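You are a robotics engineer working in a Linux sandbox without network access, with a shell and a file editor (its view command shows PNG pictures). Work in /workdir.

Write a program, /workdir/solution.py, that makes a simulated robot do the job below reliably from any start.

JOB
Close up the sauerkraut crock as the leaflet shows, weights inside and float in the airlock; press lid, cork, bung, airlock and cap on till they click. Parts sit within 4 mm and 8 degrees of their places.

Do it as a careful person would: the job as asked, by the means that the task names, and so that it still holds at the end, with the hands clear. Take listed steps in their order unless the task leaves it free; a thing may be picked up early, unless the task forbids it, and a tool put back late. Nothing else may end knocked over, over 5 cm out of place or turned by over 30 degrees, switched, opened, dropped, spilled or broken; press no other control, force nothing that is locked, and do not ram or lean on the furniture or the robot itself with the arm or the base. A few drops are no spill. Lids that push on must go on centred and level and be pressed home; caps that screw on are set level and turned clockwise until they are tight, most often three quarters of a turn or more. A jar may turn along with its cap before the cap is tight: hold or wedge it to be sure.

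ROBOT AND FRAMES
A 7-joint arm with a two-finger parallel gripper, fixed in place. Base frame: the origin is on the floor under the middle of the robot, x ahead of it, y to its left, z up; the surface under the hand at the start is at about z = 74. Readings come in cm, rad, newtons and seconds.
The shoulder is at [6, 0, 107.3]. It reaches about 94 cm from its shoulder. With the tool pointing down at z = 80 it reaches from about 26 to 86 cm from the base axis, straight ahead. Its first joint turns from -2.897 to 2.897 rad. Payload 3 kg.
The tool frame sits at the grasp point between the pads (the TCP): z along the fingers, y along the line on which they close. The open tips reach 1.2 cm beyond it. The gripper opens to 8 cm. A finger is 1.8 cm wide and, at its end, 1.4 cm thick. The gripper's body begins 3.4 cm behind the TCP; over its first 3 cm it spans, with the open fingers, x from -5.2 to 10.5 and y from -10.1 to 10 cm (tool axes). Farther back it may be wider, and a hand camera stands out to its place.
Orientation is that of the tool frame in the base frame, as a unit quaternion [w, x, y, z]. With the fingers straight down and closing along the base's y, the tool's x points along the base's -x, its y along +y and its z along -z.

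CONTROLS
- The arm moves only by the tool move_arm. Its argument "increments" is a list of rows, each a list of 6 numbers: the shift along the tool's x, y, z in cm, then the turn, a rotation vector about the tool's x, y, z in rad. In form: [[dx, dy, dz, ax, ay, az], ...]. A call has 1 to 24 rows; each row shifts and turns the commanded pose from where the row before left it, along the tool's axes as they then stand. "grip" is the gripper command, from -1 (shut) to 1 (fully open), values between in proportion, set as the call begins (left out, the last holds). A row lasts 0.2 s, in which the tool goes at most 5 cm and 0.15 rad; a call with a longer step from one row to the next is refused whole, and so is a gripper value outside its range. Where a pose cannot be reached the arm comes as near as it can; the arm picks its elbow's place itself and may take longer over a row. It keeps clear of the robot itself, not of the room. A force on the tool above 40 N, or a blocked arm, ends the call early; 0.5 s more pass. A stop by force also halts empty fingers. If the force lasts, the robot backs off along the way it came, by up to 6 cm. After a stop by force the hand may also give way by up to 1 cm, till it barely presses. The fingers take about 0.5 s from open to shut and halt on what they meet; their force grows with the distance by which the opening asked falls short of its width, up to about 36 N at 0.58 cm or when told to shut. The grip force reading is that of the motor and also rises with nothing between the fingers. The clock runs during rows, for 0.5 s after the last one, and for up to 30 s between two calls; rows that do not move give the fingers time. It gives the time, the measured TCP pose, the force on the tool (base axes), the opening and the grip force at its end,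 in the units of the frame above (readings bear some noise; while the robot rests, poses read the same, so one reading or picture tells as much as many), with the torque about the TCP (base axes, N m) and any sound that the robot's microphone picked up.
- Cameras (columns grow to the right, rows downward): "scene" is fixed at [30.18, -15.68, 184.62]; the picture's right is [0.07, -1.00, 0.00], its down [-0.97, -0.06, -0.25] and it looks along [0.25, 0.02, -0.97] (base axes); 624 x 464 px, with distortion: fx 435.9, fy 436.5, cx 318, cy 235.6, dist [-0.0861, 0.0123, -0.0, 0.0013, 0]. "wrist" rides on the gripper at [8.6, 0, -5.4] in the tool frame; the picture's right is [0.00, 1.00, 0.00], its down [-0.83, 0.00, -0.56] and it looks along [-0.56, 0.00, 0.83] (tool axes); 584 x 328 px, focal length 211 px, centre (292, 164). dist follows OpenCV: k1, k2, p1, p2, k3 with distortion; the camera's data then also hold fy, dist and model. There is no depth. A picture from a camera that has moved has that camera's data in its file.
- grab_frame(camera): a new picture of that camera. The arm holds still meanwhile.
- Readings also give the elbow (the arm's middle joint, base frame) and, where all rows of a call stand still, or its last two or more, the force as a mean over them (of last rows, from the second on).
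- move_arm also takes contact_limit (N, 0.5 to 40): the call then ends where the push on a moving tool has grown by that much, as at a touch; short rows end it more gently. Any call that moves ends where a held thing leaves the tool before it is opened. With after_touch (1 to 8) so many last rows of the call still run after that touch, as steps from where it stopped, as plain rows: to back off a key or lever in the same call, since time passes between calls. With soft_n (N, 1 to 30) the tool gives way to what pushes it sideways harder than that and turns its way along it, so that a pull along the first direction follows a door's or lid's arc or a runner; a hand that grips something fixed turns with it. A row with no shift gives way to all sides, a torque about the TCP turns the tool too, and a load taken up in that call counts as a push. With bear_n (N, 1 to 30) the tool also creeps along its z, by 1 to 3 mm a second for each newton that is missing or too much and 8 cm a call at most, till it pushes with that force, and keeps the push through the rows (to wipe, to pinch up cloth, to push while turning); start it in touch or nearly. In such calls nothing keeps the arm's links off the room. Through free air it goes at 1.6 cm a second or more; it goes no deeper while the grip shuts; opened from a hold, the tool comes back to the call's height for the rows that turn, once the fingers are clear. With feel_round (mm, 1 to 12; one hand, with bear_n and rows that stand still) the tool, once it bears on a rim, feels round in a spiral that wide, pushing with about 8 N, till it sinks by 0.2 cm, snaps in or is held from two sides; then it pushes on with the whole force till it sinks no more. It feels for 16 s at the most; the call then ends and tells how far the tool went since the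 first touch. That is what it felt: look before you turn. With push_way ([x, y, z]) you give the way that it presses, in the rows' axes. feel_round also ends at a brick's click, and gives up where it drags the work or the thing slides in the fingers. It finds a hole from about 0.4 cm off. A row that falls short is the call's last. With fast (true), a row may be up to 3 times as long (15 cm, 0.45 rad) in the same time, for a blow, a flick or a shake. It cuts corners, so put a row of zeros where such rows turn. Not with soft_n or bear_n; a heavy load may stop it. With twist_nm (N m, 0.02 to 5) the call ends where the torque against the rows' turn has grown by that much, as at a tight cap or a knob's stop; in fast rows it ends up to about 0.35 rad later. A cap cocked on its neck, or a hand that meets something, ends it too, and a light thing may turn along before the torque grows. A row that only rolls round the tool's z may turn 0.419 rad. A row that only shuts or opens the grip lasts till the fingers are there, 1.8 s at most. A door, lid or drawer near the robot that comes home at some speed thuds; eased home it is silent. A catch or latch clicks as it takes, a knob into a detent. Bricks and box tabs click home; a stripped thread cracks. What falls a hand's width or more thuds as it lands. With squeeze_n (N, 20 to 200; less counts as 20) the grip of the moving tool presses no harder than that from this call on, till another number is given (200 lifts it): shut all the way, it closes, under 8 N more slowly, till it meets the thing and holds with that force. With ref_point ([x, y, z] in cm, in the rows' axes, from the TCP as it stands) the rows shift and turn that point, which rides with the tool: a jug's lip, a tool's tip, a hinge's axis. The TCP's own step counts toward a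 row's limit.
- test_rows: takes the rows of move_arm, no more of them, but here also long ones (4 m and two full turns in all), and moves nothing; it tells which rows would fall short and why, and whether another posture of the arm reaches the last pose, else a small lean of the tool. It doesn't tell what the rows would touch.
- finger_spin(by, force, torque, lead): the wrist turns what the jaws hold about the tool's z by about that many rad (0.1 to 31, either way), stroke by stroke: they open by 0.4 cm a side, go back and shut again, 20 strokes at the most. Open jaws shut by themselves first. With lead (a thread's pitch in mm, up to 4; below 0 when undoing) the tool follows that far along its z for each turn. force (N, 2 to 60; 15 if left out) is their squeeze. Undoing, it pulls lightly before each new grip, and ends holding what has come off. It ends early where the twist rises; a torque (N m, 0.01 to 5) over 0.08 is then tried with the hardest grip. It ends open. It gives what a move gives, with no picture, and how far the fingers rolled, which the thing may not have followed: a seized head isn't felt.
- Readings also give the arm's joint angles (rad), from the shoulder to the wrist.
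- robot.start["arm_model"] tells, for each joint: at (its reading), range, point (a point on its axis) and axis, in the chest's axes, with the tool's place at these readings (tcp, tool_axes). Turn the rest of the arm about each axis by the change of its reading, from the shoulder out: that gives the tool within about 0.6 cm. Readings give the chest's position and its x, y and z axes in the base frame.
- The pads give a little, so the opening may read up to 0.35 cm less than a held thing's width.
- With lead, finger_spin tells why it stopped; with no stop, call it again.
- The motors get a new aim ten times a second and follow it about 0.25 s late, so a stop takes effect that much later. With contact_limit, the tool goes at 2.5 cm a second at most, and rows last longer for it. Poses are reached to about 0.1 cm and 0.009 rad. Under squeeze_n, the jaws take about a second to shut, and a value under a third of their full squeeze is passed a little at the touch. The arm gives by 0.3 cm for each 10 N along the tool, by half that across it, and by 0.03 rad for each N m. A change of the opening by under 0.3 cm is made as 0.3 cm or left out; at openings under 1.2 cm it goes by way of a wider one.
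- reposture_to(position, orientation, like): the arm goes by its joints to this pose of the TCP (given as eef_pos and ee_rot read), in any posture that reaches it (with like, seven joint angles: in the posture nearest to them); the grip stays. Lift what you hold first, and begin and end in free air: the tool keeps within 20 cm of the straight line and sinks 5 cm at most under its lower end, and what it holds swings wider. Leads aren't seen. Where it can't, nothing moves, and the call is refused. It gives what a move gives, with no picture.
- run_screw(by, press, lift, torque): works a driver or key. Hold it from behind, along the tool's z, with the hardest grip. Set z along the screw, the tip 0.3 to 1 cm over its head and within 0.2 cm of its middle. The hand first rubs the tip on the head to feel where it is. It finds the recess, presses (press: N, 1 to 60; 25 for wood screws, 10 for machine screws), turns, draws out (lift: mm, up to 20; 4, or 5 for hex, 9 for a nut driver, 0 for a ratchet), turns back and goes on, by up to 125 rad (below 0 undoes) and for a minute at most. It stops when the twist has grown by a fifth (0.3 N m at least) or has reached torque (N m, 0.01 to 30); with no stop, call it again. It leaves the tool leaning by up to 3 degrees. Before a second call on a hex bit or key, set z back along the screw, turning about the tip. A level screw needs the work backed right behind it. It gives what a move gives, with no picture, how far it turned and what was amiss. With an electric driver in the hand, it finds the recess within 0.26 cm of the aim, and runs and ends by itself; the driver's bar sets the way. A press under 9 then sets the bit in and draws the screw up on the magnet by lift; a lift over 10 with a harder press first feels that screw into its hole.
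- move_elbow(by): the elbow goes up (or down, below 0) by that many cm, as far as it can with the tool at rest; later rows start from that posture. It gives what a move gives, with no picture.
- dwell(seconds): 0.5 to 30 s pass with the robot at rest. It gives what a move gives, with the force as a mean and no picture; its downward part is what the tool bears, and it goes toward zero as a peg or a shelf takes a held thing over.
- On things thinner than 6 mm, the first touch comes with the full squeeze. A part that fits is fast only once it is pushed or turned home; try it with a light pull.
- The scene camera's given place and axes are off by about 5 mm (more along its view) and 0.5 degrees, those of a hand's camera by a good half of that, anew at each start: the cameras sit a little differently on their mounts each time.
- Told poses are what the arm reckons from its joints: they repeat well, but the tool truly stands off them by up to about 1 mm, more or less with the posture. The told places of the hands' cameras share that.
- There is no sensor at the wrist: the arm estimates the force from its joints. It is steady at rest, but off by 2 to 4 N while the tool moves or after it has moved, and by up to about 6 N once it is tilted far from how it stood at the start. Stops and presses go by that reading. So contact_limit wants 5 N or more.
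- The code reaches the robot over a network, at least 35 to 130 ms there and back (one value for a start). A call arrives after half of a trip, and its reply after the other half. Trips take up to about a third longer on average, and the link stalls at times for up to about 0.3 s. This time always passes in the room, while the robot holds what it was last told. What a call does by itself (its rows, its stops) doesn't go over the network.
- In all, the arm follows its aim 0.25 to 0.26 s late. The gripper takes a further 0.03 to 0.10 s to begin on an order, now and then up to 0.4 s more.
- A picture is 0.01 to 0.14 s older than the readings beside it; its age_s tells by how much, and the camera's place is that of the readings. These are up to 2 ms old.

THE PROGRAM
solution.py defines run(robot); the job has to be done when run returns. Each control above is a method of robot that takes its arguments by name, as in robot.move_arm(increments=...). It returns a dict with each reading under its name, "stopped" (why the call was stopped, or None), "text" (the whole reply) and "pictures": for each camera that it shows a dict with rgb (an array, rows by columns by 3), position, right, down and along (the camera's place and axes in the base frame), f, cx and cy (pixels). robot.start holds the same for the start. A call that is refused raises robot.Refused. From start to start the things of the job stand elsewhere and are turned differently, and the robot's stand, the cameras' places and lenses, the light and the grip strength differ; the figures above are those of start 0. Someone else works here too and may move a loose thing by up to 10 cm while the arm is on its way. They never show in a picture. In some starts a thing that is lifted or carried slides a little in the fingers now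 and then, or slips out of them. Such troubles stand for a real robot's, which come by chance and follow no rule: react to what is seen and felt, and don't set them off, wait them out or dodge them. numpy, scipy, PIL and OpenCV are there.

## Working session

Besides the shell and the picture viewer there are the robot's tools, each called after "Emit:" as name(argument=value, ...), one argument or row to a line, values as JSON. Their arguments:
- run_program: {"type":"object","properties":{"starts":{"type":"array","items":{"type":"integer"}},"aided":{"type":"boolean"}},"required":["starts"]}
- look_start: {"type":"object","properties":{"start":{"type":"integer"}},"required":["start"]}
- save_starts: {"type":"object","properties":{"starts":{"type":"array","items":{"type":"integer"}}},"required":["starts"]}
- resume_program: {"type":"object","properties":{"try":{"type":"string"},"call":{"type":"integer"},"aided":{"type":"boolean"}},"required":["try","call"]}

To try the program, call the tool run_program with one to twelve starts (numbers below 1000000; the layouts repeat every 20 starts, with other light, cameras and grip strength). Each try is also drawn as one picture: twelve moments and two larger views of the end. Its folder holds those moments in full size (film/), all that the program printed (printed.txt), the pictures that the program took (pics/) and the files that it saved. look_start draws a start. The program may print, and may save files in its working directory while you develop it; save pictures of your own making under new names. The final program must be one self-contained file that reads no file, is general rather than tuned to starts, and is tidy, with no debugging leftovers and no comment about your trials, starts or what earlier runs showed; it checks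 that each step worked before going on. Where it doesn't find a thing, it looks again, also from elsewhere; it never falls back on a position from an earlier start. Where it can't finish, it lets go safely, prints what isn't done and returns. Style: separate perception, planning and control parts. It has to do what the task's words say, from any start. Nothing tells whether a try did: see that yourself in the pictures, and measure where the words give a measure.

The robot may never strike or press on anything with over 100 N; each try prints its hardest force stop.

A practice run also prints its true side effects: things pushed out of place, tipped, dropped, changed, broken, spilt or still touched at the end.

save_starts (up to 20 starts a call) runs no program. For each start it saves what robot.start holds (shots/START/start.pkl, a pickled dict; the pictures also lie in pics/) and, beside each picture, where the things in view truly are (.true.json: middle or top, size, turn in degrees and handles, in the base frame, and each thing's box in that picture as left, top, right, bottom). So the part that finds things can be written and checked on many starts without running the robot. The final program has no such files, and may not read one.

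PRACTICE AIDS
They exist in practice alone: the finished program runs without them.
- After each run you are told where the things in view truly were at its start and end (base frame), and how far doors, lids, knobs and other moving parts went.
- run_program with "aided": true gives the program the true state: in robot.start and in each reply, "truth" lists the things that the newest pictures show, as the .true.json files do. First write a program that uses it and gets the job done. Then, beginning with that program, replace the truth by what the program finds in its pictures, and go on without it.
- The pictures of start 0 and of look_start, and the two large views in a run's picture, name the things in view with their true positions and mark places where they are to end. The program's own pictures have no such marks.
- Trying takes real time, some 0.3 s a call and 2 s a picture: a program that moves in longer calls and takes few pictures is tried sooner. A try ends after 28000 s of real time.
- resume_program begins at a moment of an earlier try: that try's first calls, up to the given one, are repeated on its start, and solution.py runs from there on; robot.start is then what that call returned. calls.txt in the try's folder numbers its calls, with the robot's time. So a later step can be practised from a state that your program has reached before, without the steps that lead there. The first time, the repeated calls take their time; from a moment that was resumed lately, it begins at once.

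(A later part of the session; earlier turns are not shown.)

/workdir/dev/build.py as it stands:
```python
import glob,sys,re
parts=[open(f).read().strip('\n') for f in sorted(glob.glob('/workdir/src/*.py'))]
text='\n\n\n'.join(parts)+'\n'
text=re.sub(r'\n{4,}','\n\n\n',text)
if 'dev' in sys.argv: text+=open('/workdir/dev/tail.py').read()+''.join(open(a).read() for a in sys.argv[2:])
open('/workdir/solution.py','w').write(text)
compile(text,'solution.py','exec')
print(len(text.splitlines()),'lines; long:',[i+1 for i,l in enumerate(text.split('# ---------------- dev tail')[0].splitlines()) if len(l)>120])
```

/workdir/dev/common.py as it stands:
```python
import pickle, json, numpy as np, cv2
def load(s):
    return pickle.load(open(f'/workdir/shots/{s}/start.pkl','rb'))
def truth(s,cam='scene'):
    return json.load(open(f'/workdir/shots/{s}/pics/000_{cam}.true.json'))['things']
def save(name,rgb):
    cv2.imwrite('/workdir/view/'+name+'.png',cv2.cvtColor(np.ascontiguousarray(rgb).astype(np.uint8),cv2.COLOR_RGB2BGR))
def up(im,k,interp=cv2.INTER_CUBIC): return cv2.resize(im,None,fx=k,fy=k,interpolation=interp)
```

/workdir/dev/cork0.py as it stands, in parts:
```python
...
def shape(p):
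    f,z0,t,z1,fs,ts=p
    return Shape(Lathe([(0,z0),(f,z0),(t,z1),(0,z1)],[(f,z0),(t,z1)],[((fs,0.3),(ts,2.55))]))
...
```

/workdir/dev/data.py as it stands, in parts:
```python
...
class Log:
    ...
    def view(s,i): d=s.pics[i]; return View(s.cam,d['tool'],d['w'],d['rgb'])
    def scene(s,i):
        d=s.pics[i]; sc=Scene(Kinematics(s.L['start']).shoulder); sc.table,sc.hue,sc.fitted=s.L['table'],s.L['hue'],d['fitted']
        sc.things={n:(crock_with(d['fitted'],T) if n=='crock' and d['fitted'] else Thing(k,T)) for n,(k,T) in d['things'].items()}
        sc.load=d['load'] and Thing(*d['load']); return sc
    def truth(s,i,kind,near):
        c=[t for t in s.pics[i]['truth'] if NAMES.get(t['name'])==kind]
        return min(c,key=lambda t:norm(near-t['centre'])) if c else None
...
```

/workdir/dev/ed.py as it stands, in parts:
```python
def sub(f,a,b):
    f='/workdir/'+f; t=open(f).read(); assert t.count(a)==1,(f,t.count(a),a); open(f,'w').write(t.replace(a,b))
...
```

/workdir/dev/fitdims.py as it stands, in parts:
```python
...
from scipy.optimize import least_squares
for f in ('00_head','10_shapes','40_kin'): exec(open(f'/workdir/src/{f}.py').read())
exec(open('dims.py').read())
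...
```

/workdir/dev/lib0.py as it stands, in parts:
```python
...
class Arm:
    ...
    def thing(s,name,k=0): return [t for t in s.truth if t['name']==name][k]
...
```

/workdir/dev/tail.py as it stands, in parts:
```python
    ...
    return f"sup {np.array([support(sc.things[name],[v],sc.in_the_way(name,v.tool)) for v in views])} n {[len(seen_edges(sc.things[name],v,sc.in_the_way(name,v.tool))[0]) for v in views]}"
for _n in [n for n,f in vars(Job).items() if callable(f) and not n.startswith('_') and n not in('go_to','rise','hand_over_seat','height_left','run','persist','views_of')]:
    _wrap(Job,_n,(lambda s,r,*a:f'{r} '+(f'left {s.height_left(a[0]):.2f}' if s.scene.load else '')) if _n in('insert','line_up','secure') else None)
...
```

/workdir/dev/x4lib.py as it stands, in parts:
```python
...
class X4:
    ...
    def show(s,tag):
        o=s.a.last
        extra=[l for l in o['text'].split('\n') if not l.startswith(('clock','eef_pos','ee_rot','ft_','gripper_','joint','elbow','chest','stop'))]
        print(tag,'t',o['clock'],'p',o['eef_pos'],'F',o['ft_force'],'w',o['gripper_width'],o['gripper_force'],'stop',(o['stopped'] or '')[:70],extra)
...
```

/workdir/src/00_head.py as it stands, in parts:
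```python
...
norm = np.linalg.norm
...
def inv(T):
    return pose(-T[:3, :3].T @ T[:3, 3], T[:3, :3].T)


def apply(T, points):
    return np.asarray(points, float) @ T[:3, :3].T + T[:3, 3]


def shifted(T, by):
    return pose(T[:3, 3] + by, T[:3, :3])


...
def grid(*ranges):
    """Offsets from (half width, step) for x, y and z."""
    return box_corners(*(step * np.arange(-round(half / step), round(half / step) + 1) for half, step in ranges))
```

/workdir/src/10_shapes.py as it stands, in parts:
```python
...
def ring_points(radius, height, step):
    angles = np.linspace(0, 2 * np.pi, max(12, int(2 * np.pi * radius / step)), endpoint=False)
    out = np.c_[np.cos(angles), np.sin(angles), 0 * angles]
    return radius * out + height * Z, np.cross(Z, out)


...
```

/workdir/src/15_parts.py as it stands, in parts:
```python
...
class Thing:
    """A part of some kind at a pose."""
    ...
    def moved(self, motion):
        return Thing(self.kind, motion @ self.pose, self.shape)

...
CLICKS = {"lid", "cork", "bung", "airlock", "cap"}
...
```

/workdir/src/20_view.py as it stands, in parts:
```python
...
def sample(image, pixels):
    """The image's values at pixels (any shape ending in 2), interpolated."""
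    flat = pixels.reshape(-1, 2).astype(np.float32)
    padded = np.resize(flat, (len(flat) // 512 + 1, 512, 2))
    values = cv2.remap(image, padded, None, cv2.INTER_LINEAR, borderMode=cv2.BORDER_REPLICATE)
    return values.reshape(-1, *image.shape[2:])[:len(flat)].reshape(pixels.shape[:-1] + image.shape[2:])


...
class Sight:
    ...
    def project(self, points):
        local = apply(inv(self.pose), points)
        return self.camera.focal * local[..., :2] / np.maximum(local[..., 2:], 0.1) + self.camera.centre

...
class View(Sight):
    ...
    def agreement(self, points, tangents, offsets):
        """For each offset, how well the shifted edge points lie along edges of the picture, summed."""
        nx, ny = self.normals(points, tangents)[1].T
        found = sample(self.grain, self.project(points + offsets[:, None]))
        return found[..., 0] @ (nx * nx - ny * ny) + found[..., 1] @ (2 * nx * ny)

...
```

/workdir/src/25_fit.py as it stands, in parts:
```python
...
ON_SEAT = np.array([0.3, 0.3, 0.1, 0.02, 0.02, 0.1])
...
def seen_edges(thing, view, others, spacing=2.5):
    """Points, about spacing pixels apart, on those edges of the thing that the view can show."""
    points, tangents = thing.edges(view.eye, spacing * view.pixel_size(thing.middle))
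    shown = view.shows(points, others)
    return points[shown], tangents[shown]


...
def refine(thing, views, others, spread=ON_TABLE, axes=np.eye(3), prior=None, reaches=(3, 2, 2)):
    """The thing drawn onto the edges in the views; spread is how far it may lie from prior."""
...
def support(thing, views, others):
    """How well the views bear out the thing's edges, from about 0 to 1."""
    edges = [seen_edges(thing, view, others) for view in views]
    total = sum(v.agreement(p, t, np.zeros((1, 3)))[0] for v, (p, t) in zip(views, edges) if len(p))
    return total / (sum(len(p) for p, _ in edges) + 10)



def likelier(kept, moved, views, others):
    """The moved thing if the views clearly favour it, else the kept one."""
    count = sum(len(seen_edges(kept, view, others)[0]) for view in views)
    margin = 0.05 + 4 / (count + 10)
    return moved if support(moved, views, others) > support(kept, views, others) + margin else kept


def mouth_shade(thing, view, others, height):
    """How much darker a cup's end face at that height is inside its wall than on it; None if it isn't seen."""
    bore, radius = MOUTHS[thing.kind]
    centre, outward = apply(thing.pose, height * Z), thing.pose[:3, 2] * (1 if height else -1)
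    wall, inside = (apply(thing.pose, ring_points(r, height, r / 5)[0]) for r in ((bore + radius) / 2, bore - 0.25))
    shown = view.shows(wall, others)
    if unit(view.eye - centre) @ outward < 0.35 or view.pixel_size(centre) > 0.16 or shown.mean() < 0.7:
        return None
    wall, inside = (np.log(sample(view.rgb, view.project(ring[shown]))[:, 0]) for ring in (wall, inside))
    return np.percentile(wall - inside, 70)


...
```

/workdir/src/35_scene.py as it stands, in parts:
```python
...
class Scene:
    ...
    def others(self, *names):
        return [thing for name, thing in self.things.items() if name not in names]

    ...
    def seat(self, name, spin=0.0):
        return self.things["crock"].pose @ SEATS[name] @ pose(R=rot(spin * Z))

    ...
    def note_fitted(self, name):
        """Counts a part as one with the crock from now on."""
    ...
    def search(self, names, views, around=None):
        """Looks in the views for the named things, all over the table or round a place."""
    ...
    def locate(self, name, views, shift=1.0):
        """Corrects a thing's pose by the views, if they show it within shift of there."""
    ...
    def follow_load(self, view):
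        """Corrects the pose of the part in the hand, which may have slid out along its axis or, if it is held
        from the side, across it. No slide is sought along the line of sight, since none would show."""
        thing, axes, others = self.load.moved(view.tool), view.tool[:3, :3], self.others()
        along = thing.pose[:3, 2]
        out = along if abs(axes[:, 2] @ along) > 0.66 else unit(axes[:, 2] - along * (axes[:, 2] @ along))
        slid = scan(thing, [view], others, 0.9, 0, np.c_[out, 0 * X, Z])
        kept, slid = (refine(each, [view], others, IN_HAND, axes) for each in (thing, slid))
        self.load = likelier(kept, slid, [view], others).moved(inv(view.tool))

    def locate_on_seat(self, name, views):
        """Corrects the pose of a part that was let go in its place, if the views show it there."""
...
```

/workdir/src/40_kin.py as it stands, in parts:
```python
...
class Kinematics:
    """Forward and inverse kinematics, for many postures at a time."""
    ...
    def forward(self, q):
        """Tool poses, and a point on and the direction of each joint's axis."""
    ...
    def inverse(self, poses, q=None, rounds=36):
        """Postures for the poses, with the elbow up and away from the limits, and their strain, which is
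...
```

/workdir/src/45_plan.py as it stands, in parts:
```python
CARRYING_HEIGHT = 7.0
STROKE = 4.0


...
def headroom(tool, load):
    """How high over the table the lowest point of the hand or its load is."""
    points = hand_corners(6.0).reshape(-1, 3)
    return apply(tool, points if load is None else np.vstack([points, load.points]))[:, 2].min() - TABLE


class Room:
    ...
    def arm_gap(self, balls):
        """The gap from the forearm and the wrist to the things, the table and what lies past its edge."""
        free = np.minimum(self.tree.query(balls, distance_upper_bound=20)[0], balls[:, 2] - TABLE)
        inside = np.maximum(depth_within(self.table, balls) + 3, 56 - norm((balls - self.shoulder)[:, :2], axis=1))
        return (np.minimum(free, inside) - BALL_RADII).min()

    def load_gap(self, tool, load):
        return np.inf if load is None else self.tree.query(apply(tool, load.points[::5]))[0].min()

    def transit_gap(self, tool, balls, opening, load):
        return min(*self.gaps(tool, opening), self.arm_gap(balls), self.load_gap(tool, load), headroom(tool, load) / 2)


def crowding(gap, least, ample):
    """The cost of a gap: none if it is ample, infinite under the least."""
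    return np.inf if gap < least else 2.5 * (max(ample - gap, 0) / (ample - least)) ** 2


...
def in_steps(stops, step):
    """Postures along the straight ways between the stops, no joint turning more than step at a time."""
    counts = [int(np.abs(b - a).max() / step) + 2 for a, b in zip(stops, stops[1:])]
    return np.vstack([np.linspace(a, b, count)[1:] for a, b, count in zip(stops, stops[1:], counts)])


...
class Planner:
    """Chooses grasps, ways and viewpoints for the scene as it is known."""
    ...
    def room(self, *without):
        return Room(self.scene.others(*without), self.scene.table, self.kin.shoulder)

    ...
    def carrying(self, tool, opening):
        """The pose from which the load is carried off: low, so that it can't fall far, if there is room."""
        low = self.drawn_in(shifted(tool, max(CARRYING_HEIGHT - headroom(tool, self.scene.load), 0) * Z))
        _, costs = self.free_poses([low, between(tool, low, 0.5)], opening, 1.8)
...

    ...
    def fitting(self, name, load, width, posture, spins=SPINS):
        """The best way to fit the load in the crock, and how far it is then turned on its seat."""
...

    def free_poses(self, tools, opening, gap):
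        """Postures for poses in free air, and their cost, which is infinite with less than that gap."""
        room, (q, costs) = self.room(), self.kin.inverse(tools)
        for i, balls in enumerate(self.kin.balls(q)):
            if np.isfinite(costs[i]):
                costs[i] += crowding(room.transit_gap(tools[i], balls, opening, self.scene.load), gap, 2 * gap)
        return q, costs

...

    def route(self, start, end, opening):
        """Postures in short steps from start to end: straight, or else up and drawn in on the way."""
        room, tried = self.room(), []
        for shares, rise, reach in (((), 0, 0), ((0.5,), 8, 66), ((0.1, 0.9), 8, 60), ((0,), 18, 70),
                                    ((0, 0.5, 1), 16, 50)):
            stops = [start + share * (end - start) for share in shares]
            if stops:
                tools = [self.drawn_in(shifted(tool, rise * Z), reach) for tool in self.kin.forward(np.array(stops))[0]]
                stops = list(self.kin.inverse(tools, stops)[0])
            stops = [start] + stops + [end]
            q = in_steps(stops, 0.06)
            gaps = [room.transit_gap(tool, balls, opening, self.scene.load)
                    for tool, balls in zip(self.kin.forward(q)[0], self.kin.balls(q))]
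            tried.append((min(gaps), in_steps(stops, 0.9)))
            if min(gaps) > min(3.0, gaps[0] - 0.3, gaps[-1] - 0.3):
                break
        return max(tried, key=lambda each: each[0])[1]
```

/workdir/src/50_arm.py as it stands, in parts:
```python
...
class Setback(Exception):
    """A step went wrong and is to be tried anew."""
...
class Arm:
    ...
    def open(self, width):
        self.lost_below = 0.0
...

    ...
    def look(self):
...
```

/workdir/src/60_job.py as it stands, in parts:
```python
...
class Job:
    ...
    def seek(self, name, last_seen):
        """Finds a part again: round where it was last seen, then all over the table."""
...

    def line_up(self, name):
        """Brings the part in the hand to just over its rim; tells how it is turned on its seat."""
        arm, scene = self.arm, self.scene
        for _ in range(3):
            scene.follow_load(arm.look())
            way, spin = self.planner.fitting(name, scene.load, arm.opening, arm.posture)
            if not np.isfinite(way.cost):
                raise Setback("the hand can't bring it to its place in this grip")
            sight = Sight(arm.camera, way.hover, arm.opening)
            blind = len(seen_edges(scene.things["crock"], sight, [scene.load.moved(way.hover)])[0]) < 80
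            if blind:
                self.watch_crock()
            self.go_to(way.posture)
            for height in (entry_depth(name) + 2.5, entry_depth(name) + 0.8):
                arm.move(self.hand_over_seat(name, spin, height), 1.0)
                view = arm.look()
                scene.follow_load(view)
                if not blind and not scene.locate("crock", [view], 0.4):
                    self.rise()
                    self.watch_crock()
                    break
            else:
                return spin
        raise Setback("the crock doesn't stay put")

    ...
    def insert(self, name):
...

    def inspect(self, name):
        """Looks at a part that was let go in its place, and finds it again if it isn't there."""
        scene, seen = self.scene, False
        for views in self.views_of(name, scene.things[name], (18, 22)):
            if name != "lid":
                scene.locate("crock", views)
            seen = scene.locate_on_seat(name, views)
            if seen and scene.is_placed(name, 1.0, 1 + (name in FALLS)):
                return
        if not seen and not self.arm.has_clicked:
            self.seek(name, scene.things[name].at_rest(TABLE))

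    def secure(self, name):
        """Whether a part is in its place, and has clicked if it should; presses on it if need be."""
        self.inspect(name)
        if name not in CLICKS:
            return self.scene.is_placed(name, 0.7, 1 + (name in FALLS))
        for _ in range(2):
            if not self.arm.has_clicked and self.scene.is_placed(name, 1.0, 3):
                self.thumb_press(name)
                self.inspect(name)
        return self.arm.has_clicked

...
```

View /workdir/view/t.png

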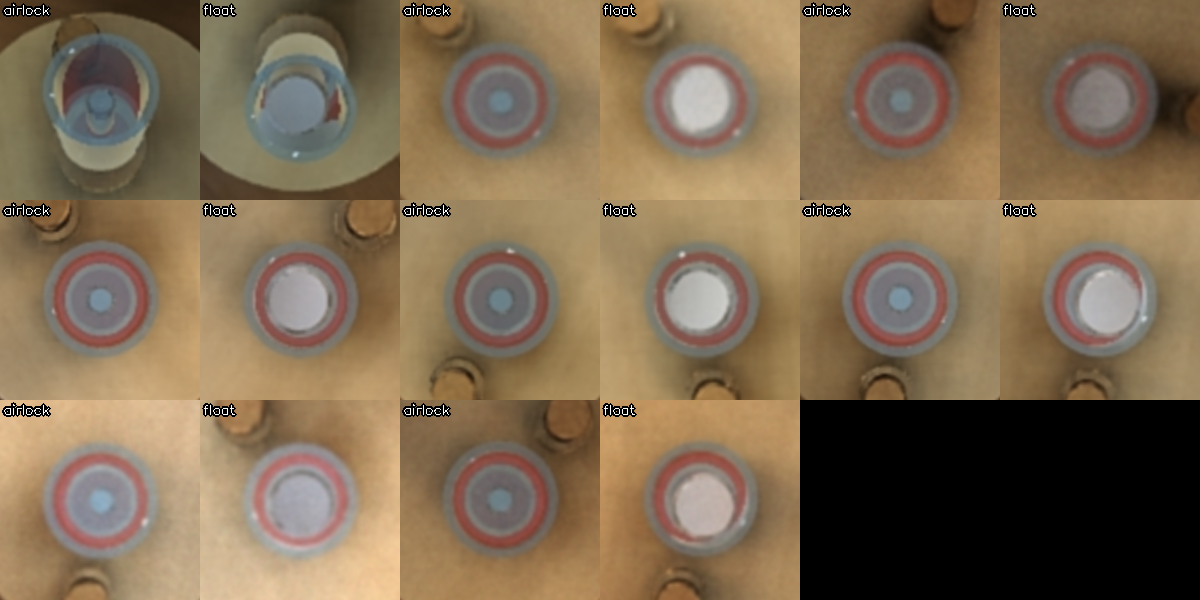

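```bash
cd /workdir/dev && cat > b.py <<'E'
from data import *
import os,re,collections
def blotch(thing,view):
    disc=grid((0.7,0.1),(0.7,0.1),(0,1)); disc=disc[norm(disc,axis=1)<0.72]
    c=sample(view.colour,view.project(apply(thing.pose,disc+thing.shape.height*Z)))
    return np.percentile(norm((c-np.median(c,axis=0))[:,1:],axis=1),92)
out=collections.defaultdict(list)
for p in sorted(glob.glob('/workdir/runs/030*_start*')+glob.glob('/workdir/runs/02[2-6]*_start*')):
    if p.endswith('35') or not os.path.exists(p+'/log.pkl'): continue
    L=Log(p); lines=open(p+'/trace.txt').read().split('\n')
    pic=None; row=[]
    for l in lines:
        m=re.search(r'pic (\d+)',l)
        if m: pic=int(m.group(1))
        m=re.search(r'< locate_on_seat (airlock|float) \(\d+s\) True',l)
        if m:
            name=m.group(1); sc=L.scene(pic); v=L.view(pic)
            sc.locate('crock',[v])
            if name=='airlock':
                sc.locate_on_seat(name,[v]); sc.note_fitted(name); sc.things['float']=Thing('float',sc.seat('float'))
            sc.locate_on_seat('float',[v]); th=sc.things['float']
            out[name].append(round(float(blotch(th,v)),3))
            if name=='float':
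                a=refine(Thing('airlock',sc.seat('airlock')),[v],[],ON_SEAT)
                ring=apply(a.pose,7.1*Z); t=L.truth(pic,'float',th.middle); ta=L.truth(pic,'airlock',th.middle)
                print(p.split('/')[-1],'off %.2f'%norm((apply(th.pose,3*Z)-ring)[:2]), t and ta and (np.array(t['centre'])-ta['centre'],t['tilt'],ta['tilt']))
for k in out: print(k,sorted(out[k]))
E
time python b.py
```

```text
022_start2 off 0.06 (array([ 0.2, -0.1,  1.6]), 0, 0)
022_start4 off 0.08 (array([0. , 0.1, 1.6]), 0, 0)
025_start0 off 0.17 (array([0.1, 0. , 1.6]), 0, 0)
025_start10 off 0.02 (array([0. , 0. , 1.6]), 0, 0)
025_start12 off 0.01 (array([ 0.1, -0.1,  1.6]), 0, 0)
025_start4 off 0.03 (array([ 0.2, -0.1,  1.6]), 0, 0)
025_start6 off 0.04 (array([-0.1, -0.2,  1.6]), 0, 0)
025_start7 off 0.10 (array([0. , 0. , 1.6]), 0, 0)
025_start8 off 0.05 (array([0.3, 0. , 1.6]), 0, 0)
025_start9 off 0.11 (array([ 0.2, -0.2,  1.6]), 0, 0)
026_start13 off 0.02 (array([0.2, 0. , 1.6]), 0, 0)
026_start14 off 0.06 (array([0. , 0. , 1.6]), 0, 0)
026_start16 off 0.08 (array([ 0. , -0.2,  1.6]), 0, 0)
026_start17 off 0.13 (array([0. , 0. , 1.6]), 0, 0)
026_start18 off 0.11 (array([0.1, 0.1, 1.6]), 0, 0)
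026_start19 off 0.02 (array([0. , 0.1, 1.6]), 0, 0)
026_start3 off 0.15 (array([ 0. , -0.1,  1.6]), 0, 0)
030_start20 off 0.13 (array([ 0.1, -0.1,  1.6]), 0, 0)
030_start21 off 0.16 (array([0. , 0. , 1.6]), 0, 0)
030_start22 off 0.07 (array([0. , 0. , 1.6]), 0, 0)
030_start25 off 0.12 (array([0.1, 0. , 1.6]), 0, 0)
030_start27 off 0.19 (array([0. , 0. , 1.6]), 0, 0)
030_start28 off 0.36 (array([ 0.2, -0.3,  1.6]), 0, 0)
030_start29 off 0.10 (array([0.1, 0.1, 1.6]), 0, 0)
030_start31 off 0.03 (array([ 0.1, -0.2,  1.6]), 0, 0)
030_start36 off 0.12 (array([ 0. , -0.1,  1.6]), 0, 0)
airlock [0.11, 0.132, 0.134, 0.137, 0.141, 0.147, 0.148, 0.15, 0.151, 0.152, 0.154, 0.154, 0.156, 0.156, 0.159, 0.164, 0.164, 0.168, 0.17, 0.171, 0.172, 0.177, 0.178, 0.179, 0.242, 0.256]
float [0.007, 0.007, 0.008, 0.01, 0.01, 0.01, 0.01, 0.01, 0.01, 0.012, 0.012, 0.012, 0.012, 0.012, 0.013, 0.013, 0.014, 0.015, 0.015, 0.015, 0.016, 0.016, 0.016, 0.017, 0.018, 0.018]
real	0m12.403s
user	0m11.480s
sys	0m0.872s
```

```bash
cd /workdir/dev && cat ed.py && cat > /tmp/e.py <<'E'
import sys; sys.path.insert(0,'/workdir/dev')
from ed import *
P='45_plan'
sub(P,'''CARRYING_HEIGHT = 7.0
''','''CARRYING_HEIGHT = 7.0
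BERTH = 15.0  # how far from the crock's axis a load is kept while it is lower than the crock's top
''')
sub(P,'''        return np.inf if load is None else self.tree.query(apply(tool, load.points[::5]))[0].min()

    def transit_gap(self, tool, balls, opening, load):
        return min(*self.gaps(tool, opening), self.arm_gap(balls), self.load_gap(tool, load), headroom(tool, load) / 2)
''','''        return self.tree.query(apply(tool, load.points[::5]))[0].min()
''')
sub(P,'''    """Postures along the straight ways between the stops, no joint turning more than step at a time."""
    counts = [int(np.abs(b - a).max() / step) + 2 for a, b in zip(stops, stops[1:])]
    return np.vstack([np.linspace(a, b, count)[1:] for a, b, count in zip(stops, stops[1:], counts)])
''','''    """Postures from the first stop to the last, no joint turning more than step at a time."""
    counts = [int(np.abs(b - a).max() / step) + 2 for a, b in zip(stops, stops[1:])]
    return np.vstack(stops[:1] + [np.linspace(a, b, count)[1:] for a, b, count in zip(stops, stops[1:], counts)])
''')
sub(P,'''    def free_poses(self, tools, opening, gap):
''','''    def transit_gap(self, room, tool, balls, opening):
        """The least gap round the arm, the hand and its load at a pose in free air."""
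        load = self.scene.load
        gaps = [*room.gaps(tool, opening), room.arm_gap(balls), headroom(tool, load) / 2]
        if load:
            crock = self.scene.things["crock"]
            beside = norm((apply(tool, load.middle) - crock.middle)[:2]) - load.shape.reach - BERTH
            gaps += [room.load_gap(tool, load), max(beside, headroom(tool, load) - crock.shape.height)]
        return min(gaps)

    def free_poses(self, tools, opening, gap):
''')
sub(P,'crowding(room.transit_gap(tools[i], balls, opening, self.scene.load), gap, 2 * gap)','crowding(self.transit_gap(room, tools[i], balls, opening), gap, 2 * gap)')
sub(P,'''            q = in_steps(stops, 0.06)
            gaps = [room.transit_gap(tool, balls, opening, self.scene.load)
                    for tool, balls in zip(self.kin.forward(q)[0], self.kin.balls(q))]
            tried.append((min(gaps), in_steps(stops, 0.9)))
            if min(gaps) > min(3.0, gaps[0] - 0.3, gaps[-1] - 0.3):
                break
        return max(tried, key=lambda each: each[0])[1]
''','''            tried.append((self.spare_gap(room, in_steps(stops, 0.04), opening), in_steps(stops, 0.9)[1:]))
            if tried[-1][0] > 0:
                break
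        return max(tried, key=lambda each: each[0])[1]
''')
sub(P,'''    def route(self, start, end, opening):
''','''    def spare_gap(self, room, postures, opening):
        """By how much the gaps along a route exceed 3 cm, or near its ends the gaps that it has there."""
        tools = self.kin.forward(postures)[0]
        gaps = np.array([self.transit_gap(room, *each, opening) for each in zip(tools, self.kin.balls(postures))])
        from_ends = norm(tools[:, None, :3, 3] - tools[[0, -1], :3, 3], axis=2)
        return (gaps - np.minimum((gaps[[0, -1]] - 0.3 + 0.1 * from_ends).min(axis=1), 3.0)).min()

    def route(self, start, end, opening):
''')

sub('25_fit','''def mouth_shade(''','''def stands_out(thing, view, others, crock):
    """Whether a loose part in the crock is really there. The crock has edges much like those of the plate
    and the weights, which don't count; the float is known by its plain top, which hides the airlock's pipe."""
    if thing.kind == "float":
        top = np.vstack([ring_points(radius, thing.shape.height, 0.15)[0] for radius in (0.1, 0.3, 0.5, 0.7)])
        hues = sample(view.colour, view.project(apply(thing.pose, top)))[:, 1:]
        return np.percentile(norm(hues - np.median(hues, axis=0), axis=1), 95) < 0.05
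    points, tangents = seen_edges(thing, view, others)
    own = cKDTree(view.project(seen_edges(crock, view, [], 1.5)[0])).query(view.project(points))[0] > 2.5
    return own.any() and view.agreement(points[own], tangents[own], np.zeros((1, 3)))[0] > 0.38 * (own.sum() + 10)


def mouth_shade(''')
sub('25_fit','''


def likelier''','''

def likelier''')

sub('35_scene','''        from the side, across it. No slide is sought along the line of sight, since none would show."""''',
'''        from the side, across it; tells whether the view shows it so. No slide is sought along the line of
        sight, since none would show."""''')
sub('35_scene','''        self.load = likelier(kept, slid, [view], others).moved(inv(view.tool))
''','''        thing = likelier(kept, slid, [view], others)
        self.load = thing.moved(inv(view.tool))
        return support(thing, [view], others) > 0.1
''')
J='60_job'
sub(J,'''    def line_up(self, name):
''','''    def look_at_load(self):
        view = self.arm.look()
        if not self.scene.follow_load(view):
            raise Setback("it has turned in the fingers")
        return view

    def line_up(self, name):
''')
sub(J,'''            scene.follow_load(arm.look())
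''','''            self.look_at_load()
''')
sub(J,'''                view = arm.look()
                scene.follow_load(view)
''','''                view = self.look_at_load()
''')
sub(J,'''    def inspect(self, name):
        """Looks at a part that was let go in its place, and finds it again if it isn't there."""
''','''    def inspect(self, name, has_fallen=False):
        """Looks at a part that was let go or has fallen over its place, and finds it again if it isn't there."""
''')
sub(J,'''            seen = scene.locate_on_seat(name, views)
''','''            seen = scene.locate_on_seat(name, views)
            if seen and has_fallen and name not in CLICKS:
                seen = stands_out(scene.things[name], views[-1], scene.others(name), scene.things["crock"])
''')
sub(J,'''                self.inspect(name)
            else:
                self.seek(name, fallen''','''                self.inspect(name, has_fallen=True)
            else:
                self.seek(name, fallen''')
E
python /tmp/e.py && grep -n "load_gap\|transit_gap" ../src/*.py && python build.py dev && sed -i "s/'height_left','run'/'height_left','look_at_load','run'/" tail.py && python build.py dev
```

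```text
def sub(f,a,b):
    f='/workdir/'+f; t=open(f).read(); assert t.count(a)==1,(f,t.count(a),a); open(f,'w').write(t.replace(a,b))
def span(f,a,b,new):
    f='/workdir/'+f; t=open(f).read(); i=t.index(a); j=t.index(b,i+1) if b else len(t); open(f,'w').write(t[:i]+new+t[j:])Traceback (most recent call last):
  File "/tmp/e.py", line 4, in <module>
    sub(P,'''CARRYING_HEIGHT = 7.0
    ~~~^^^^^^^^^^^^^^^^^^^^^^^^^^^
    ''','''CARRYING_HEIGHT = 7.0
    ^^^^^^^^^^^^^^^^^^^^^^^^^^^^
    BERTH = 15.0  # how far from the crock's axis a load is kept while it is lower than the crock's top
    ^^^^^^^^^^^^^^^^^^^^^^^^^^^^^^^^^^^^^^^^^^^^^^^^^^^^^^^^^^^^^^^^^^^^^^^^^^^^^^^^^^^^^^^^^^^^^^^^^^^
    ''')
    ^^^^
  File "/workdir/dev/ed.py", line 2, in sub
    f='/workdir/'+f; t=open(f).read(); assert t.count(a)==1,(f,t.count(a),a); open(f,'w').write(t.replace(a,b))
                       ~~~~^^^
FileNotFoundError: [Errno 2] No such file or directory: '/workdir/45_plan'
```

```bash
cd /workdir/dev && cat > ed.py <<'E'
def _p(f): return '/workdir/'+f if '/' in f else f'/workdir/src/{f}.py'
def sub(f,a,b):
    f=_p(f); t=open(f).read(); assert t.count(a)==1,(f,t.count(a),a); open(f,'w').write(t.replace(a,b))
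def span(f,a,b,new):
    f=_p(f); t=open(f).read(); i=t.index(a); j=t.index(b,i+1) if b else len(t); open(f,'w').write(t[:i]+new+t[j:])
E
python /tmp/e.py && grep -n "load_gap\|transit_gap" ../src/*.py && sed -i "s/'height_left','run'/'height_left','look_at_load','run'/" tail.py && python build.py dev
cat > a.py <<'E'
from data import *
for path,i,name in (('030_start35',11,'plate'),('030_start35',37,'lid')):
    L=Log(path)
    sc=L.scene(i); kin=Kinematics(L.L['start']); pl=Planner(kin,L.cam,sc)
    T=L.pics[i]['tool']; q0=kin.inverse([T])[0][0]
    way,spin=pl.fitting(name,sc.load,1.77,q0)
    print('carry',T[:3,3],pl.carrying(shifted(T,-1*Z),1.77)[:3,3])
    t0=time.time(); r=pl.route(q0,way.posture,1.77); print(kin.forward(r)[0][:,:3,3],time.time()-t0, pl.spare_gap(pl.room(),in_steps([q0]+list(r),0.04),1.77))
E
python a.py
```

```text
../src/45_plan.py:40:    def load_gap(self, tool, load):
../src/45_plan.py:109:        least = min(room.load_gap(np.eye(4), thing) - 0.1, 0.5)
../src/45_plan.py:112:                       if room.load_gap(grasp.tool, Thing(thing.kind, grasp.held)) > least]
../src/45_plan.py:231:    def transit_gap(self, room, tool, balls, opening):
../src/45_plan.py:238:            gaps += [room.load_gap(tool, load), max(beside, headroom(tool, load) - crock.shape.height)]
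../src/45_plan.py:246:                costs[i] += crowding(self.transit_gap(room, tools[i], balls, opening), gap, 2 * gap)
../src/45_plan.py:276:        gaps = np.array([self.transit_gap(room, *each, opening) for each in zip(tools, self.kin.balls(postures))])
2157 lines; long: []
carry [67.58 22.73 84.17] [67.58  22.73  92.714]
[[58.709 37.488 92.66 ]] 0.018152713775634766 0.2999999999999998
carry [42.5  52.63 84.16] [42.5   52.63  92.734]
[[54.2   40.358 92.71 ]] 0.024086713790893555 0.2999999999999998
```

```bash
cd /workdir/dev && cat > /tmp/e.py <<'E'
import sys; sys.path.insert(0,'/workdir/dev')
from ed import *
P='45_plan'
sub(P,'max(beside, headroom(tool, load) - crock.shape.height)]','max(beside, headroom(tool, load) - crock.shape.height, 1.5)]')
sub(P,'''        """The least gap round the arm, the hand and its load at a pose in free air."""''','''        """The least gap round the arm, the hand and its load in free air. Within the berth it counts as narrow."""''')
E
python /tmp/e.py; python a.py; python build.py dev
```

```text
carry [67.58 22.73 84.17] [67.58  22.73  92.714]
[[ 67.58   22.73  102.17 ]
 [ 58.709  37.488  92.66 ]] 0.19407939910888672 -0.29575167928104484
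carry [42.5  52.63 84.16] [42.5   52.63  92.734]
[[ 42.5    52.63  102.16 ]
 [ 54.2    40.358  92.71 ]] 0.2884860038757324 -0.30091275255885064
2157 lines; long: []
```

Emit:
run_program(
  starts=[35,40,41,42,43,44,45,46,47,48,49,50],
  aided=true,
)

```text
start 35: the program ran to its end; ended at 621 s after 403 calls; force stops 0; side effects: none; picture: runs/031_start35/film.png
truly, at the start (base frame, cm): sauerkraut crock middle [58.7, 37.5, 80.0], turned -45.0 degrees; cabbage plate middle [67.7, 22.8, 76.1], turned 27.0 degrees; crock weight middle [74.5, 7.3, 75.6], turned 18.0 degrees; crock weight middle [78.8, 37.4, 75.6], turned 145.0 degrees; airlock float middle [18.7, 45.5, 75.5], turned -141.0 degrees; crock lid middle [44.9, 52.7, 75.8], turned -152.0 degrees; cork middle [22.6, 65.0, 74.9], turned -130.0 degrees; rubber bung middle [25.2, 53.7, 75.5], turned 119.0 degrees; airlock middle [66.4, 58.0, 75.8], turned 2.0 degrees; airlock cap middle [32.9, 61.5, 74.6], turned 98.0 degrees; airlock stand middle [39.6, 69.3, 75.3], turned -45.0 degrees
truly, at the end (base frame, cm): sauerkraut crock middle [58.7, 37.5, 80.0], turned -45.0 degrees; airlock float middle [58.8, 37.4, 94.1], turned 128.0 degrees; crock lid middle [58.7, 37.5, 87.0], turned -165.0 degrees; cork middle [54.0, 36.2, 88.4], turned 135.0 degrees; rubber bung middle [58.7, 37.5, 88.8], turned 89.0 degrees; airlock middle [58.7, 37.5, 92.5], turned -65.0 degrees; airlock cap middle [58.7, 37.5, 96.3], turned 70.0 degrees; leaflet middle [93.8, 45.6, 87.3], turned -43.0 degrees
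The crock is closed.
calls 403 pics 67 clock 621.0

start 40: the program ran to its end; ended at 541 s after 373 calls; force stops 0; side effects: none; picture: runs/031_start40/film.png
truly, at the start (base frame, cm): sauerkraut crock middle [44.9, -11.8, 80.0], turned -174.0 degrees; cabbage plate middle [66.7, -22.7, 76.1], turned -179.0 degrees; crock weight middle [53.0, -42.1, 75.6], turned 24.0 degrees; crock weight middle [84.9, -1.8, 75.6], turned -61.0 degrees; airlock float middle [63.8, 32.9, 75.5], turned 179.0 degrees; crock lid middle [66.4, 7.0, 75.8], turned -91.0 degrees; cork middle [78.4, 15.8, 74.9], turned -17.0 degrees; rubber bung middle [54.0, 11.8, 75.5], turned 134.0 degrees; airlock middle [91.8, 13.9, 75.8], turned 124.0 degrees; airlock cap middle [44.5, 10.3, 74.6], turned 118.0 degrees
truly, at the end (base frame, cm): crock lid middle [44.9, -11.8, 87.0], turned -135.0 degrees; cork middle [41.4, -15.3, 88.4], turned -102.0 degrees; airlock cap middle [44.9, -11.8, 96.3], turned 73.0 degrees
The crock is closed.
calls 373 pics 63 clock 540.6

start 41: the program ran to its end; ended at 825 s after 521 calls; force stops 1, the hardest at 40 N; side effects: none; picture: runs/031_start41/film.png
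truly, at the start (base frame, cm): sauerkraut crock middle [46.3, 53.5, 80.0], turned -45.0 degrees; cabbage plate middle [40.7, 34.9, 76.1], turned 125.0 degrees; crock weight middle [65.3, 22.3, 75.6], turned -64.0 degrees; crock weight middle [63.4, 43.6, 75.6], turned -67.0 degrees; airlock float middle [14.7, 45.1, 75.5], turned 94.0 degrees; crock lid middle [27.5, 47.5, 75.8], turned 135.0 degrees; cork middle [1.8, 69.2, 74.9], turned -88.0 degrees; rubber bung middle [3.9, 57.4, 75.5], turned 133.0 degrees; airlock middle [58.3, 71.1, 75.8], turned 32.0 degrees; airlock cap middle [11.0, 83.9, 74.6], turned -19.0 degrees
truly, at the end (base frame, cm): sauerkraut crock middle [46.3, 53.5, 80.0], turned -45.0 degrees; crock lid middle [46.3, 53.5, 87.0], turned 164.0 degrees; cork middle [41.6, 54.8, 88.4], turned 152.0 degrees; airlock cap middle [46.3, 53.5, 96.3], turned -90.0 degrees
The airlock: it slipped out of the fingers.
The airlock: it slipped out of the fingers.
The cap: it has moved.
The crock is closed.
calls 521 pics 83 clock 824.8

start 42: the program ran to its end; ended at 523 s after 372 calls; force stops 0; side effects: none; picture: runs/031_start42/film.png
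truly, at the start (base frame, cm): sauerkraut crock middle [56.5, -5.4, 80.0], turned 98.0 degrees; cabbage plate middle [49.0, -26.0, 76.1], turned -153.0 degrees; crock weight middle [69.5, -35.2, 75.6], turned -38.0 degrees; crock weight middle [75.5, -12.1, 75.6], turned 107.0 degrees; airlock float middle [75.0, 24.6, 75.5], turned 104.0 degrees; crock lid middle [60.8, 14.4, 75.8], turned -163.0 degrees; cork middle [62.4, 32.0, 74.9], turned -156.0 degrees; rubber bung middle [74.4, 9.3, 75.5], turned 70.0 degrees; airlock middle [57.3, 40.9, 75.8], turned -72.0 degrees; airlock cap middle [46.3, 18.9, 74.6], turned 32.0 degrees; airlock stand middle [72.0, 31.0, 75.3], turned -90.0 degrees
truly, at the end (base frame, cm): sauerkraut crock middle [56.5, -5.4, 80.0], turned 98.0 degrees; crock lid middle [56.5, -5.4, 87.0], turned -180.0 degrees; cork middle [51.6, -5.4, 88.4], turned -132.0 degrees; airlock middle [56.5, -5.4, 92.5], turned 32.0 degrees; airlock cap middle [56.5, -5.4, 96.3], turned 1.0 degrees
The crock is closed.
calls 372 pics 65 clock 522.8

start 43: the program ran to its end; ended at 535 s after 370 calls; force stops 1, the hardest at 40 N; side effects: none; picture: runs/031_start43/film.png
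truly, at the start (base frame, cm): sauerkraut crock middle [64.9, -4.7, 80.0], turned -103.0 degrees; cabbage plate middle [45.2, -16.3, 76.1], turned -35.0 degrees; crock weight middle [71.2, -40.2, 75.6], turned 173.0 degrees; crock weight middle [72.3, -27.9, 75.6], turned -82.0 degrees; airlock float middle [51.2, 9.8, 75.5], turned -71.0 degrees; crock lid middle [66.6, 14.5, 75.8], turned -98.0 degrees; cork middle [47.8, 20.2, 74.9], turned -163.0 degrees; rubber bung middle [88.5, 20.1, 75.5], turned -149.0 degrees; airlock middle [55.6, 31.9, 75.8], turned -16.0 degrees; airlock cap middle [74.1, 42.1, 74.6], turned -132.0 degrees
truly, at the end (base frame, cm): sauerkraut crock middle [64.9, -4.7, 80.0], turned -103.0 degrees; crock lid middle [64.9, -4.7, 87.0], turned -120.0 degrees; cork middle [62.5, -9.0, 88.4], turned -123.0 degrees; airlock cap middle [64.9, -4.7, 96.3], turned -177.0 degrees; leaflet middle [90.9, -23.1, 87.3], turned -84.0 degrees
The crock is closed.
calls 370 pics 64 clock 534.9

start 44: the program ran to its end; ended at 612 s after 417 calls; force stops 0; side effects: none; picture: runs/031_start44/film.png
truly, at the start (base frame, cm): sauerkraut crock middle [53.4, 1.2, 80.0], turned 7.0 degrees; cabbage plate middle [53.7, -17.5, 76.1], turned -118.0 degrees; crock weight middle [65.8, -36.9, 75.6], turned 174.0 degrees; crock weight middle [74.1, -11.7, 75.6], turned -114.0 degrees; airlock float middle [76.1, 9.6, 75.5], turned -93.0 degrees; crock lid middle [63.9, 27.1, 75.8], turned -89.0 degrees; cork middle [67.8, 9.8, 74.9], turned 23.0 degrees; rubber bung middle [44.0, 40.8, 75.5], turned -19.0 degrees; airlock middle [42.9, 15.2, 75.8], turned -178.0 degrees; airlock cap middle [59.0, 48.4, 74.6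], turned -179.0 degrees
truly, at the end (base frame, cm): sauerkraut crock middle [53.4, 1.2, 80.0], turned 7.0 degrees; airlock float middle [53.5, 1.2, 94.1], turned -92.0 degrees; crock lid middle [53.4, 1.2, 87.0], turned -119.0 degrees; cork middle [51.1, -3.1, 88.4], turned -95.0 degrees; rubber bung middle [53.4, 1.2, 88.8], turned -63.0 degrees; airlock middle [53.4, 1.2, 92.5], turned 156.0 degrees; airlock cap middle [53.4, 1.2, 96.3], turned 136.0 degrees
The crock is closed.
calls 417 pics 71 clock 611.4

start 45: the program ran to its end; ended at 541 s after 367 calls; force stops 0; side effects: none; picture: runs/031_start45/film.png
truly, at the start (base frame, cm): sauerkraut crock middle [56.2, -3.6, 80.0], turned -90.0 degrees; cabbage plate middle [51.9, -26.6, 76.1], turned 76.0 degrees; crock weight middle [60.0, -43.1, 75.6], turned -152.0 degrees; crock weight middle [70.8, -17.9, 75.6], turned 84.0 degrees; airlock float middle [63.4, 32.2, 75.5], turned 156.0 degrees; crock lid middle [59.9, 17.6, 75.8], turned -92.0 degrees; cork middle [45.9, 37.3, 74.9], turned 175.0 degrees; rubber bung middle [46.4, 21.2, 75.5], turned 66.0 degrees; airlock middle [74.9, 3.5, 75.8], turned 26.0 degrees; airlock cap middle [72.6, 46.6, 74.6], turned 28.0 degrees
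truly, at the end (base frame, cm): crock lid middle [56.2, -3.6, 87.0], turned -120.0 degrees; cork middle [53.8, -7.8, 88.4], turned -75.0 degrees; airlock cap middle [56.2, -3.6, 96.3], turned -17.0 degrees
The crock is closed.
calls 367 pics 66 clock 541.0

start 46: the program ran to its end; ended at 607 s after 418 calls; force stops 1, the hardest at 40 N; side effects: none; picture: runs/031_start46/film.png
truly, at the start (base frame, cm): sauerkraut crock middle [55.4, 39.1, 80.0], turned -40.0 degrees; cabbage plate middle [62.5, 13.1, 76.1], turned -29.0 degrees; crock weight middle [90.0, 11.3, 75.6], turned -128.0 degrees; crock weight middle [83.3, 28.7, 75.6], turned -97.0 degrees; airlock float middle [47.7, 53.4, 75.5], turned -53.0 degrees; crock lid middle [11.1, 55.8, 75.8], turned -88.0 degrees; cork middle [46.7, 59.3, 74.9], turned 74.0 degrees; rubber bung middle [30.6, 47.5, 75.5], turned -21.0 degrees; airlock middle [38.8, 56.4, 75.8], turned 74.0 degrees; airlock cap middle [31.7, 65.7, 74.6], turned 34.0 degrees
truly, at the end (base frame, cm): sauerkraut crock middle [55.4, 39.2, 80.0], turned -40.0 degrees; airlock float middle [55.4, 39.1, 94.1], turned -67.0 degrees; crock lid middle [55.4, 39.2, 87.0], turned -135.0 degrees; cork middle [51.9, 35.7, 88.4], turned 178.0 degrees; rubber bung middle [55.4, 39.2, 88.8], turned -50.0 degrees; airlock middle [55.4, 39.2, 92.5], turned -52.0 degrees; airlock cap middle [55.4, 39.2, 96.3], turned 5.0 degrees; leaflet middle [89.5, 52.0, 87.3], turned -39.0 degrees
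The second weight: it has moved.
The crock is closed.
calls 418 pics 72 clock 606.9

start 47: the program ran to its end; ended at 550 s after 390 calls; force stops 1, the hardest at 40 N; side effects: none; picture: runs/031_start47/film.png
truly, at the start (base frame, cm): sauerkraut crock middle [70.4, 10.7, 80.0], turned 89.0 degrees; cabbage plate middle [47.9, -11.6, 76.1], turned 96.0 degrees; crock weight middle [56.9, -34.8, 75.6], turned -61.0 degrees; crock weight middle [72.5, -14.8, 75.6], turned -129.0 degrees; airlock float middle [53.5, 43.4, 75.5], turned -61.0 degrees; crock lid middle [44.6, 22.0, 75.8], turned 102.0 degrees; cork middle [49.5, 0.7, 74.9], turned -46.0 degrees; rubber bung middle [63.7, 38.1, 75.5], turned -122.0 degrees; airlock middle [74.3, 42.6, 78.0], turned 84.0 degrees; airlock cap middle [74.7, 24.2, 74.6], turned 113.0 degrees
truly, at the end (base frame, cm): sauerkraut crock middle [70.4, 10.7, 80.0], turned 89.0 degrees; crock lid middle [70.4, 10.7, 87.0], turned 119.0 degrees; cork middle [68.0, 14.9, 88.4], turned 167.0 degrees; rubber bung middle [70.4, 10.7, 88.8], turned -152.0 degrees; airlock middle [70.4, 10.7, 92.5], turned 55.0 degrees; airlock cap middle [70.4, 10.7, 96.3], turned 112.0 degrees; leaflet middle [92.3, -20.4, 87.3], turned -91.0 degrees
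The float: the fingers missed it.
The crock is closed.
calls 390 pics 69 clock 549.9

start 48: the program ran to its end; ended at 493 s after 356 calls; force stops 0; side effects: none; picture: runs/031_start48/film.png
truly, at the start (base frame, cm): sauerkraut crock middle [71.2, -8.3, 80.0], turned 11.0 degrees; cabbage plate middle [67.9, -33.1, 76.1], turned 156.0 degrees; crock weight middle [54.0, -53.1, 75.6], turned -14.0 degrees; crock weight middle [48.7, -15.4, 75.6], turned 96.0 degrees; airlock float middle [58.9, -7.4, 75.5], turned 76.0 degrees; crock lid middle [65.9, 11.5, 75.8], turned -99.0 degrees; cork middle [56.4, 28.8, 74.9], turned -1.0 degrees; rubber bung middle [35.7, 15.9, 75.5], turned -165.0 degrees; airlock middle [49.1, 16.1, 75.8], turned 20.0 degrees; airlock cap middle [40.6, 0.8, 74.6], turned 42.0 degrees
truly, at the end (base frame, cm): sauerkraut crock middle [71.2, -8.3, 80.0], turned 11.0 degrees; airlock float middle [58.9, -7.4, 75.5], turned 76.0 degrees; crock lid middle [71.2, -8.3, 87.0], turned -121.0 degrees; cork middle [69.1, -12.3, 88.8], turned -138.0 degrees; rubber bung middle [35.7, 15.9, 75.5], turned -165.0 degrees; airlock middle [49.1, 16.1, 75.8], turned 20.0 degrees; airlock cap middle [40.6, 0.8, 74.6], turned 42.0 degrees
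Stopped: the cork is nowhere to be seen. Not fitted: cork, bung, airlock, float, cap.
calls 356 pics 67 clock 493.4

start 49: the program ran to its end; ended at 586 s after 388 calls; force stops 0; side effects: none; picture: runs/031_start49/film.png
truly, at the start (base frame, cm): sauerkraut crock middle [59.9, -6.8, 80.0], turned -99.0 degrees; cabbage plate middle [52.9, -29.0, 76.1], turned -98.0 degrees; crock weight middle [67.5, -50.5, 75.6], turned 115.0 degrees; crock weight middle [71.6, -25.8, 75.6], turned -169.0 degrees; airlock float middle [75.2, -4.9, 75.5], turned 116.0 degrees; crock lid middle [55.4, 16.5, 75.8], turned -47.0 degrees; cork middle [70.7, 18.7, 74.9], turned -55.0 degrees; rubber bung middle [84.1, 17.2, 75.5], turned -38.0 degrees; airlock middle [42.2, 35.6, 75.8], turned 146.0 degrees; airlock cap middle [75.6, 10.0, 74.6], turned -124.0 degrees
truly, at the end (base frame, cm): sauerkraut crock middle [59.9, -6.8, 80.0], turned -99.0 degrees; airlock float middle [60.1, -6.8, 94.1], turned 101.0 degrees; crock lid middle [59.9, -6.8, 87.0], turned -120.0 degrees; cork middle [57.5, -11.0, 88.4], turned 121.0 degrees; rubber bung middle [59.9, -6.8, 88.8], turned -51.0 degrees; airlock middle [59.9, -6.8, 92.5], turned -159.0 degrees; airlock cap middle [59.9, -6.8, 96.3], turned -139.0 degrees; leaflet middle [91.0, -18.2, 87.3], turned -87.0 degrees
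The cork: it slipped out of the fingers.
The crock is closed.
calls 388 pics 66 clock 585.4

start 50: the program ran to its end; ended at 602 s after 404 calls; force stops 0; side effects: none; picture: runs/031_start50/film.png
truly, at the start (base frame, cm): sauerkraut crock middle [58.9, 30.4, 80.0], turned 96.0 degrees; cabbage plate middle [71.0, 11.7, 76.1], turned -45.0 degrees; crock weight middle [83.3, 4.9, 75.6], turned -130.0 degrees; crock weight middle [82.3, 25.7, 75.6], turned -37.0 degrees; airlock float middle [49.3, 66.8, 75.5], turned 149.0 degrees; crock lid middle [66.3, 54.2, 75.8], turned 150.0 degrees; cork middle [34.8, 46.1, 74.9], turned 93.0 degrees; rubber bung middle [36.9, 56.7, 75.5], turned 23.0 degrees; airlock middle [44.6, 39.0, 75.8], turned -132.0 degrees; airlock cap middle [41.0, 63.2, 74.6], turned -47.0 degrees; airlock stand middle [49.2, 45.8, 75.3], turned -70.0 degrees
truly, at the end (base frame, cm): sauerkraut crock middle [58.9, 30.4, 80.0], turned 96.0 degrees; crock lid middle [58.9, 30.4, 87.0], turned 148.0 degrees; cork middle [54.7, 33.0, 88.4], turned 151.0 degrees; airlock cap middle [58.9, 30.4, 96.3], turned -78.0 degrees; airlock stand middle [49.2, 45.8, 75.3], turned -70.0 degrees; leaflet middle [98.9, 35.0, 87.3], turned -41.0 degrees
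The crock is closed.
calls 404 pics 68 clock 601.9
```

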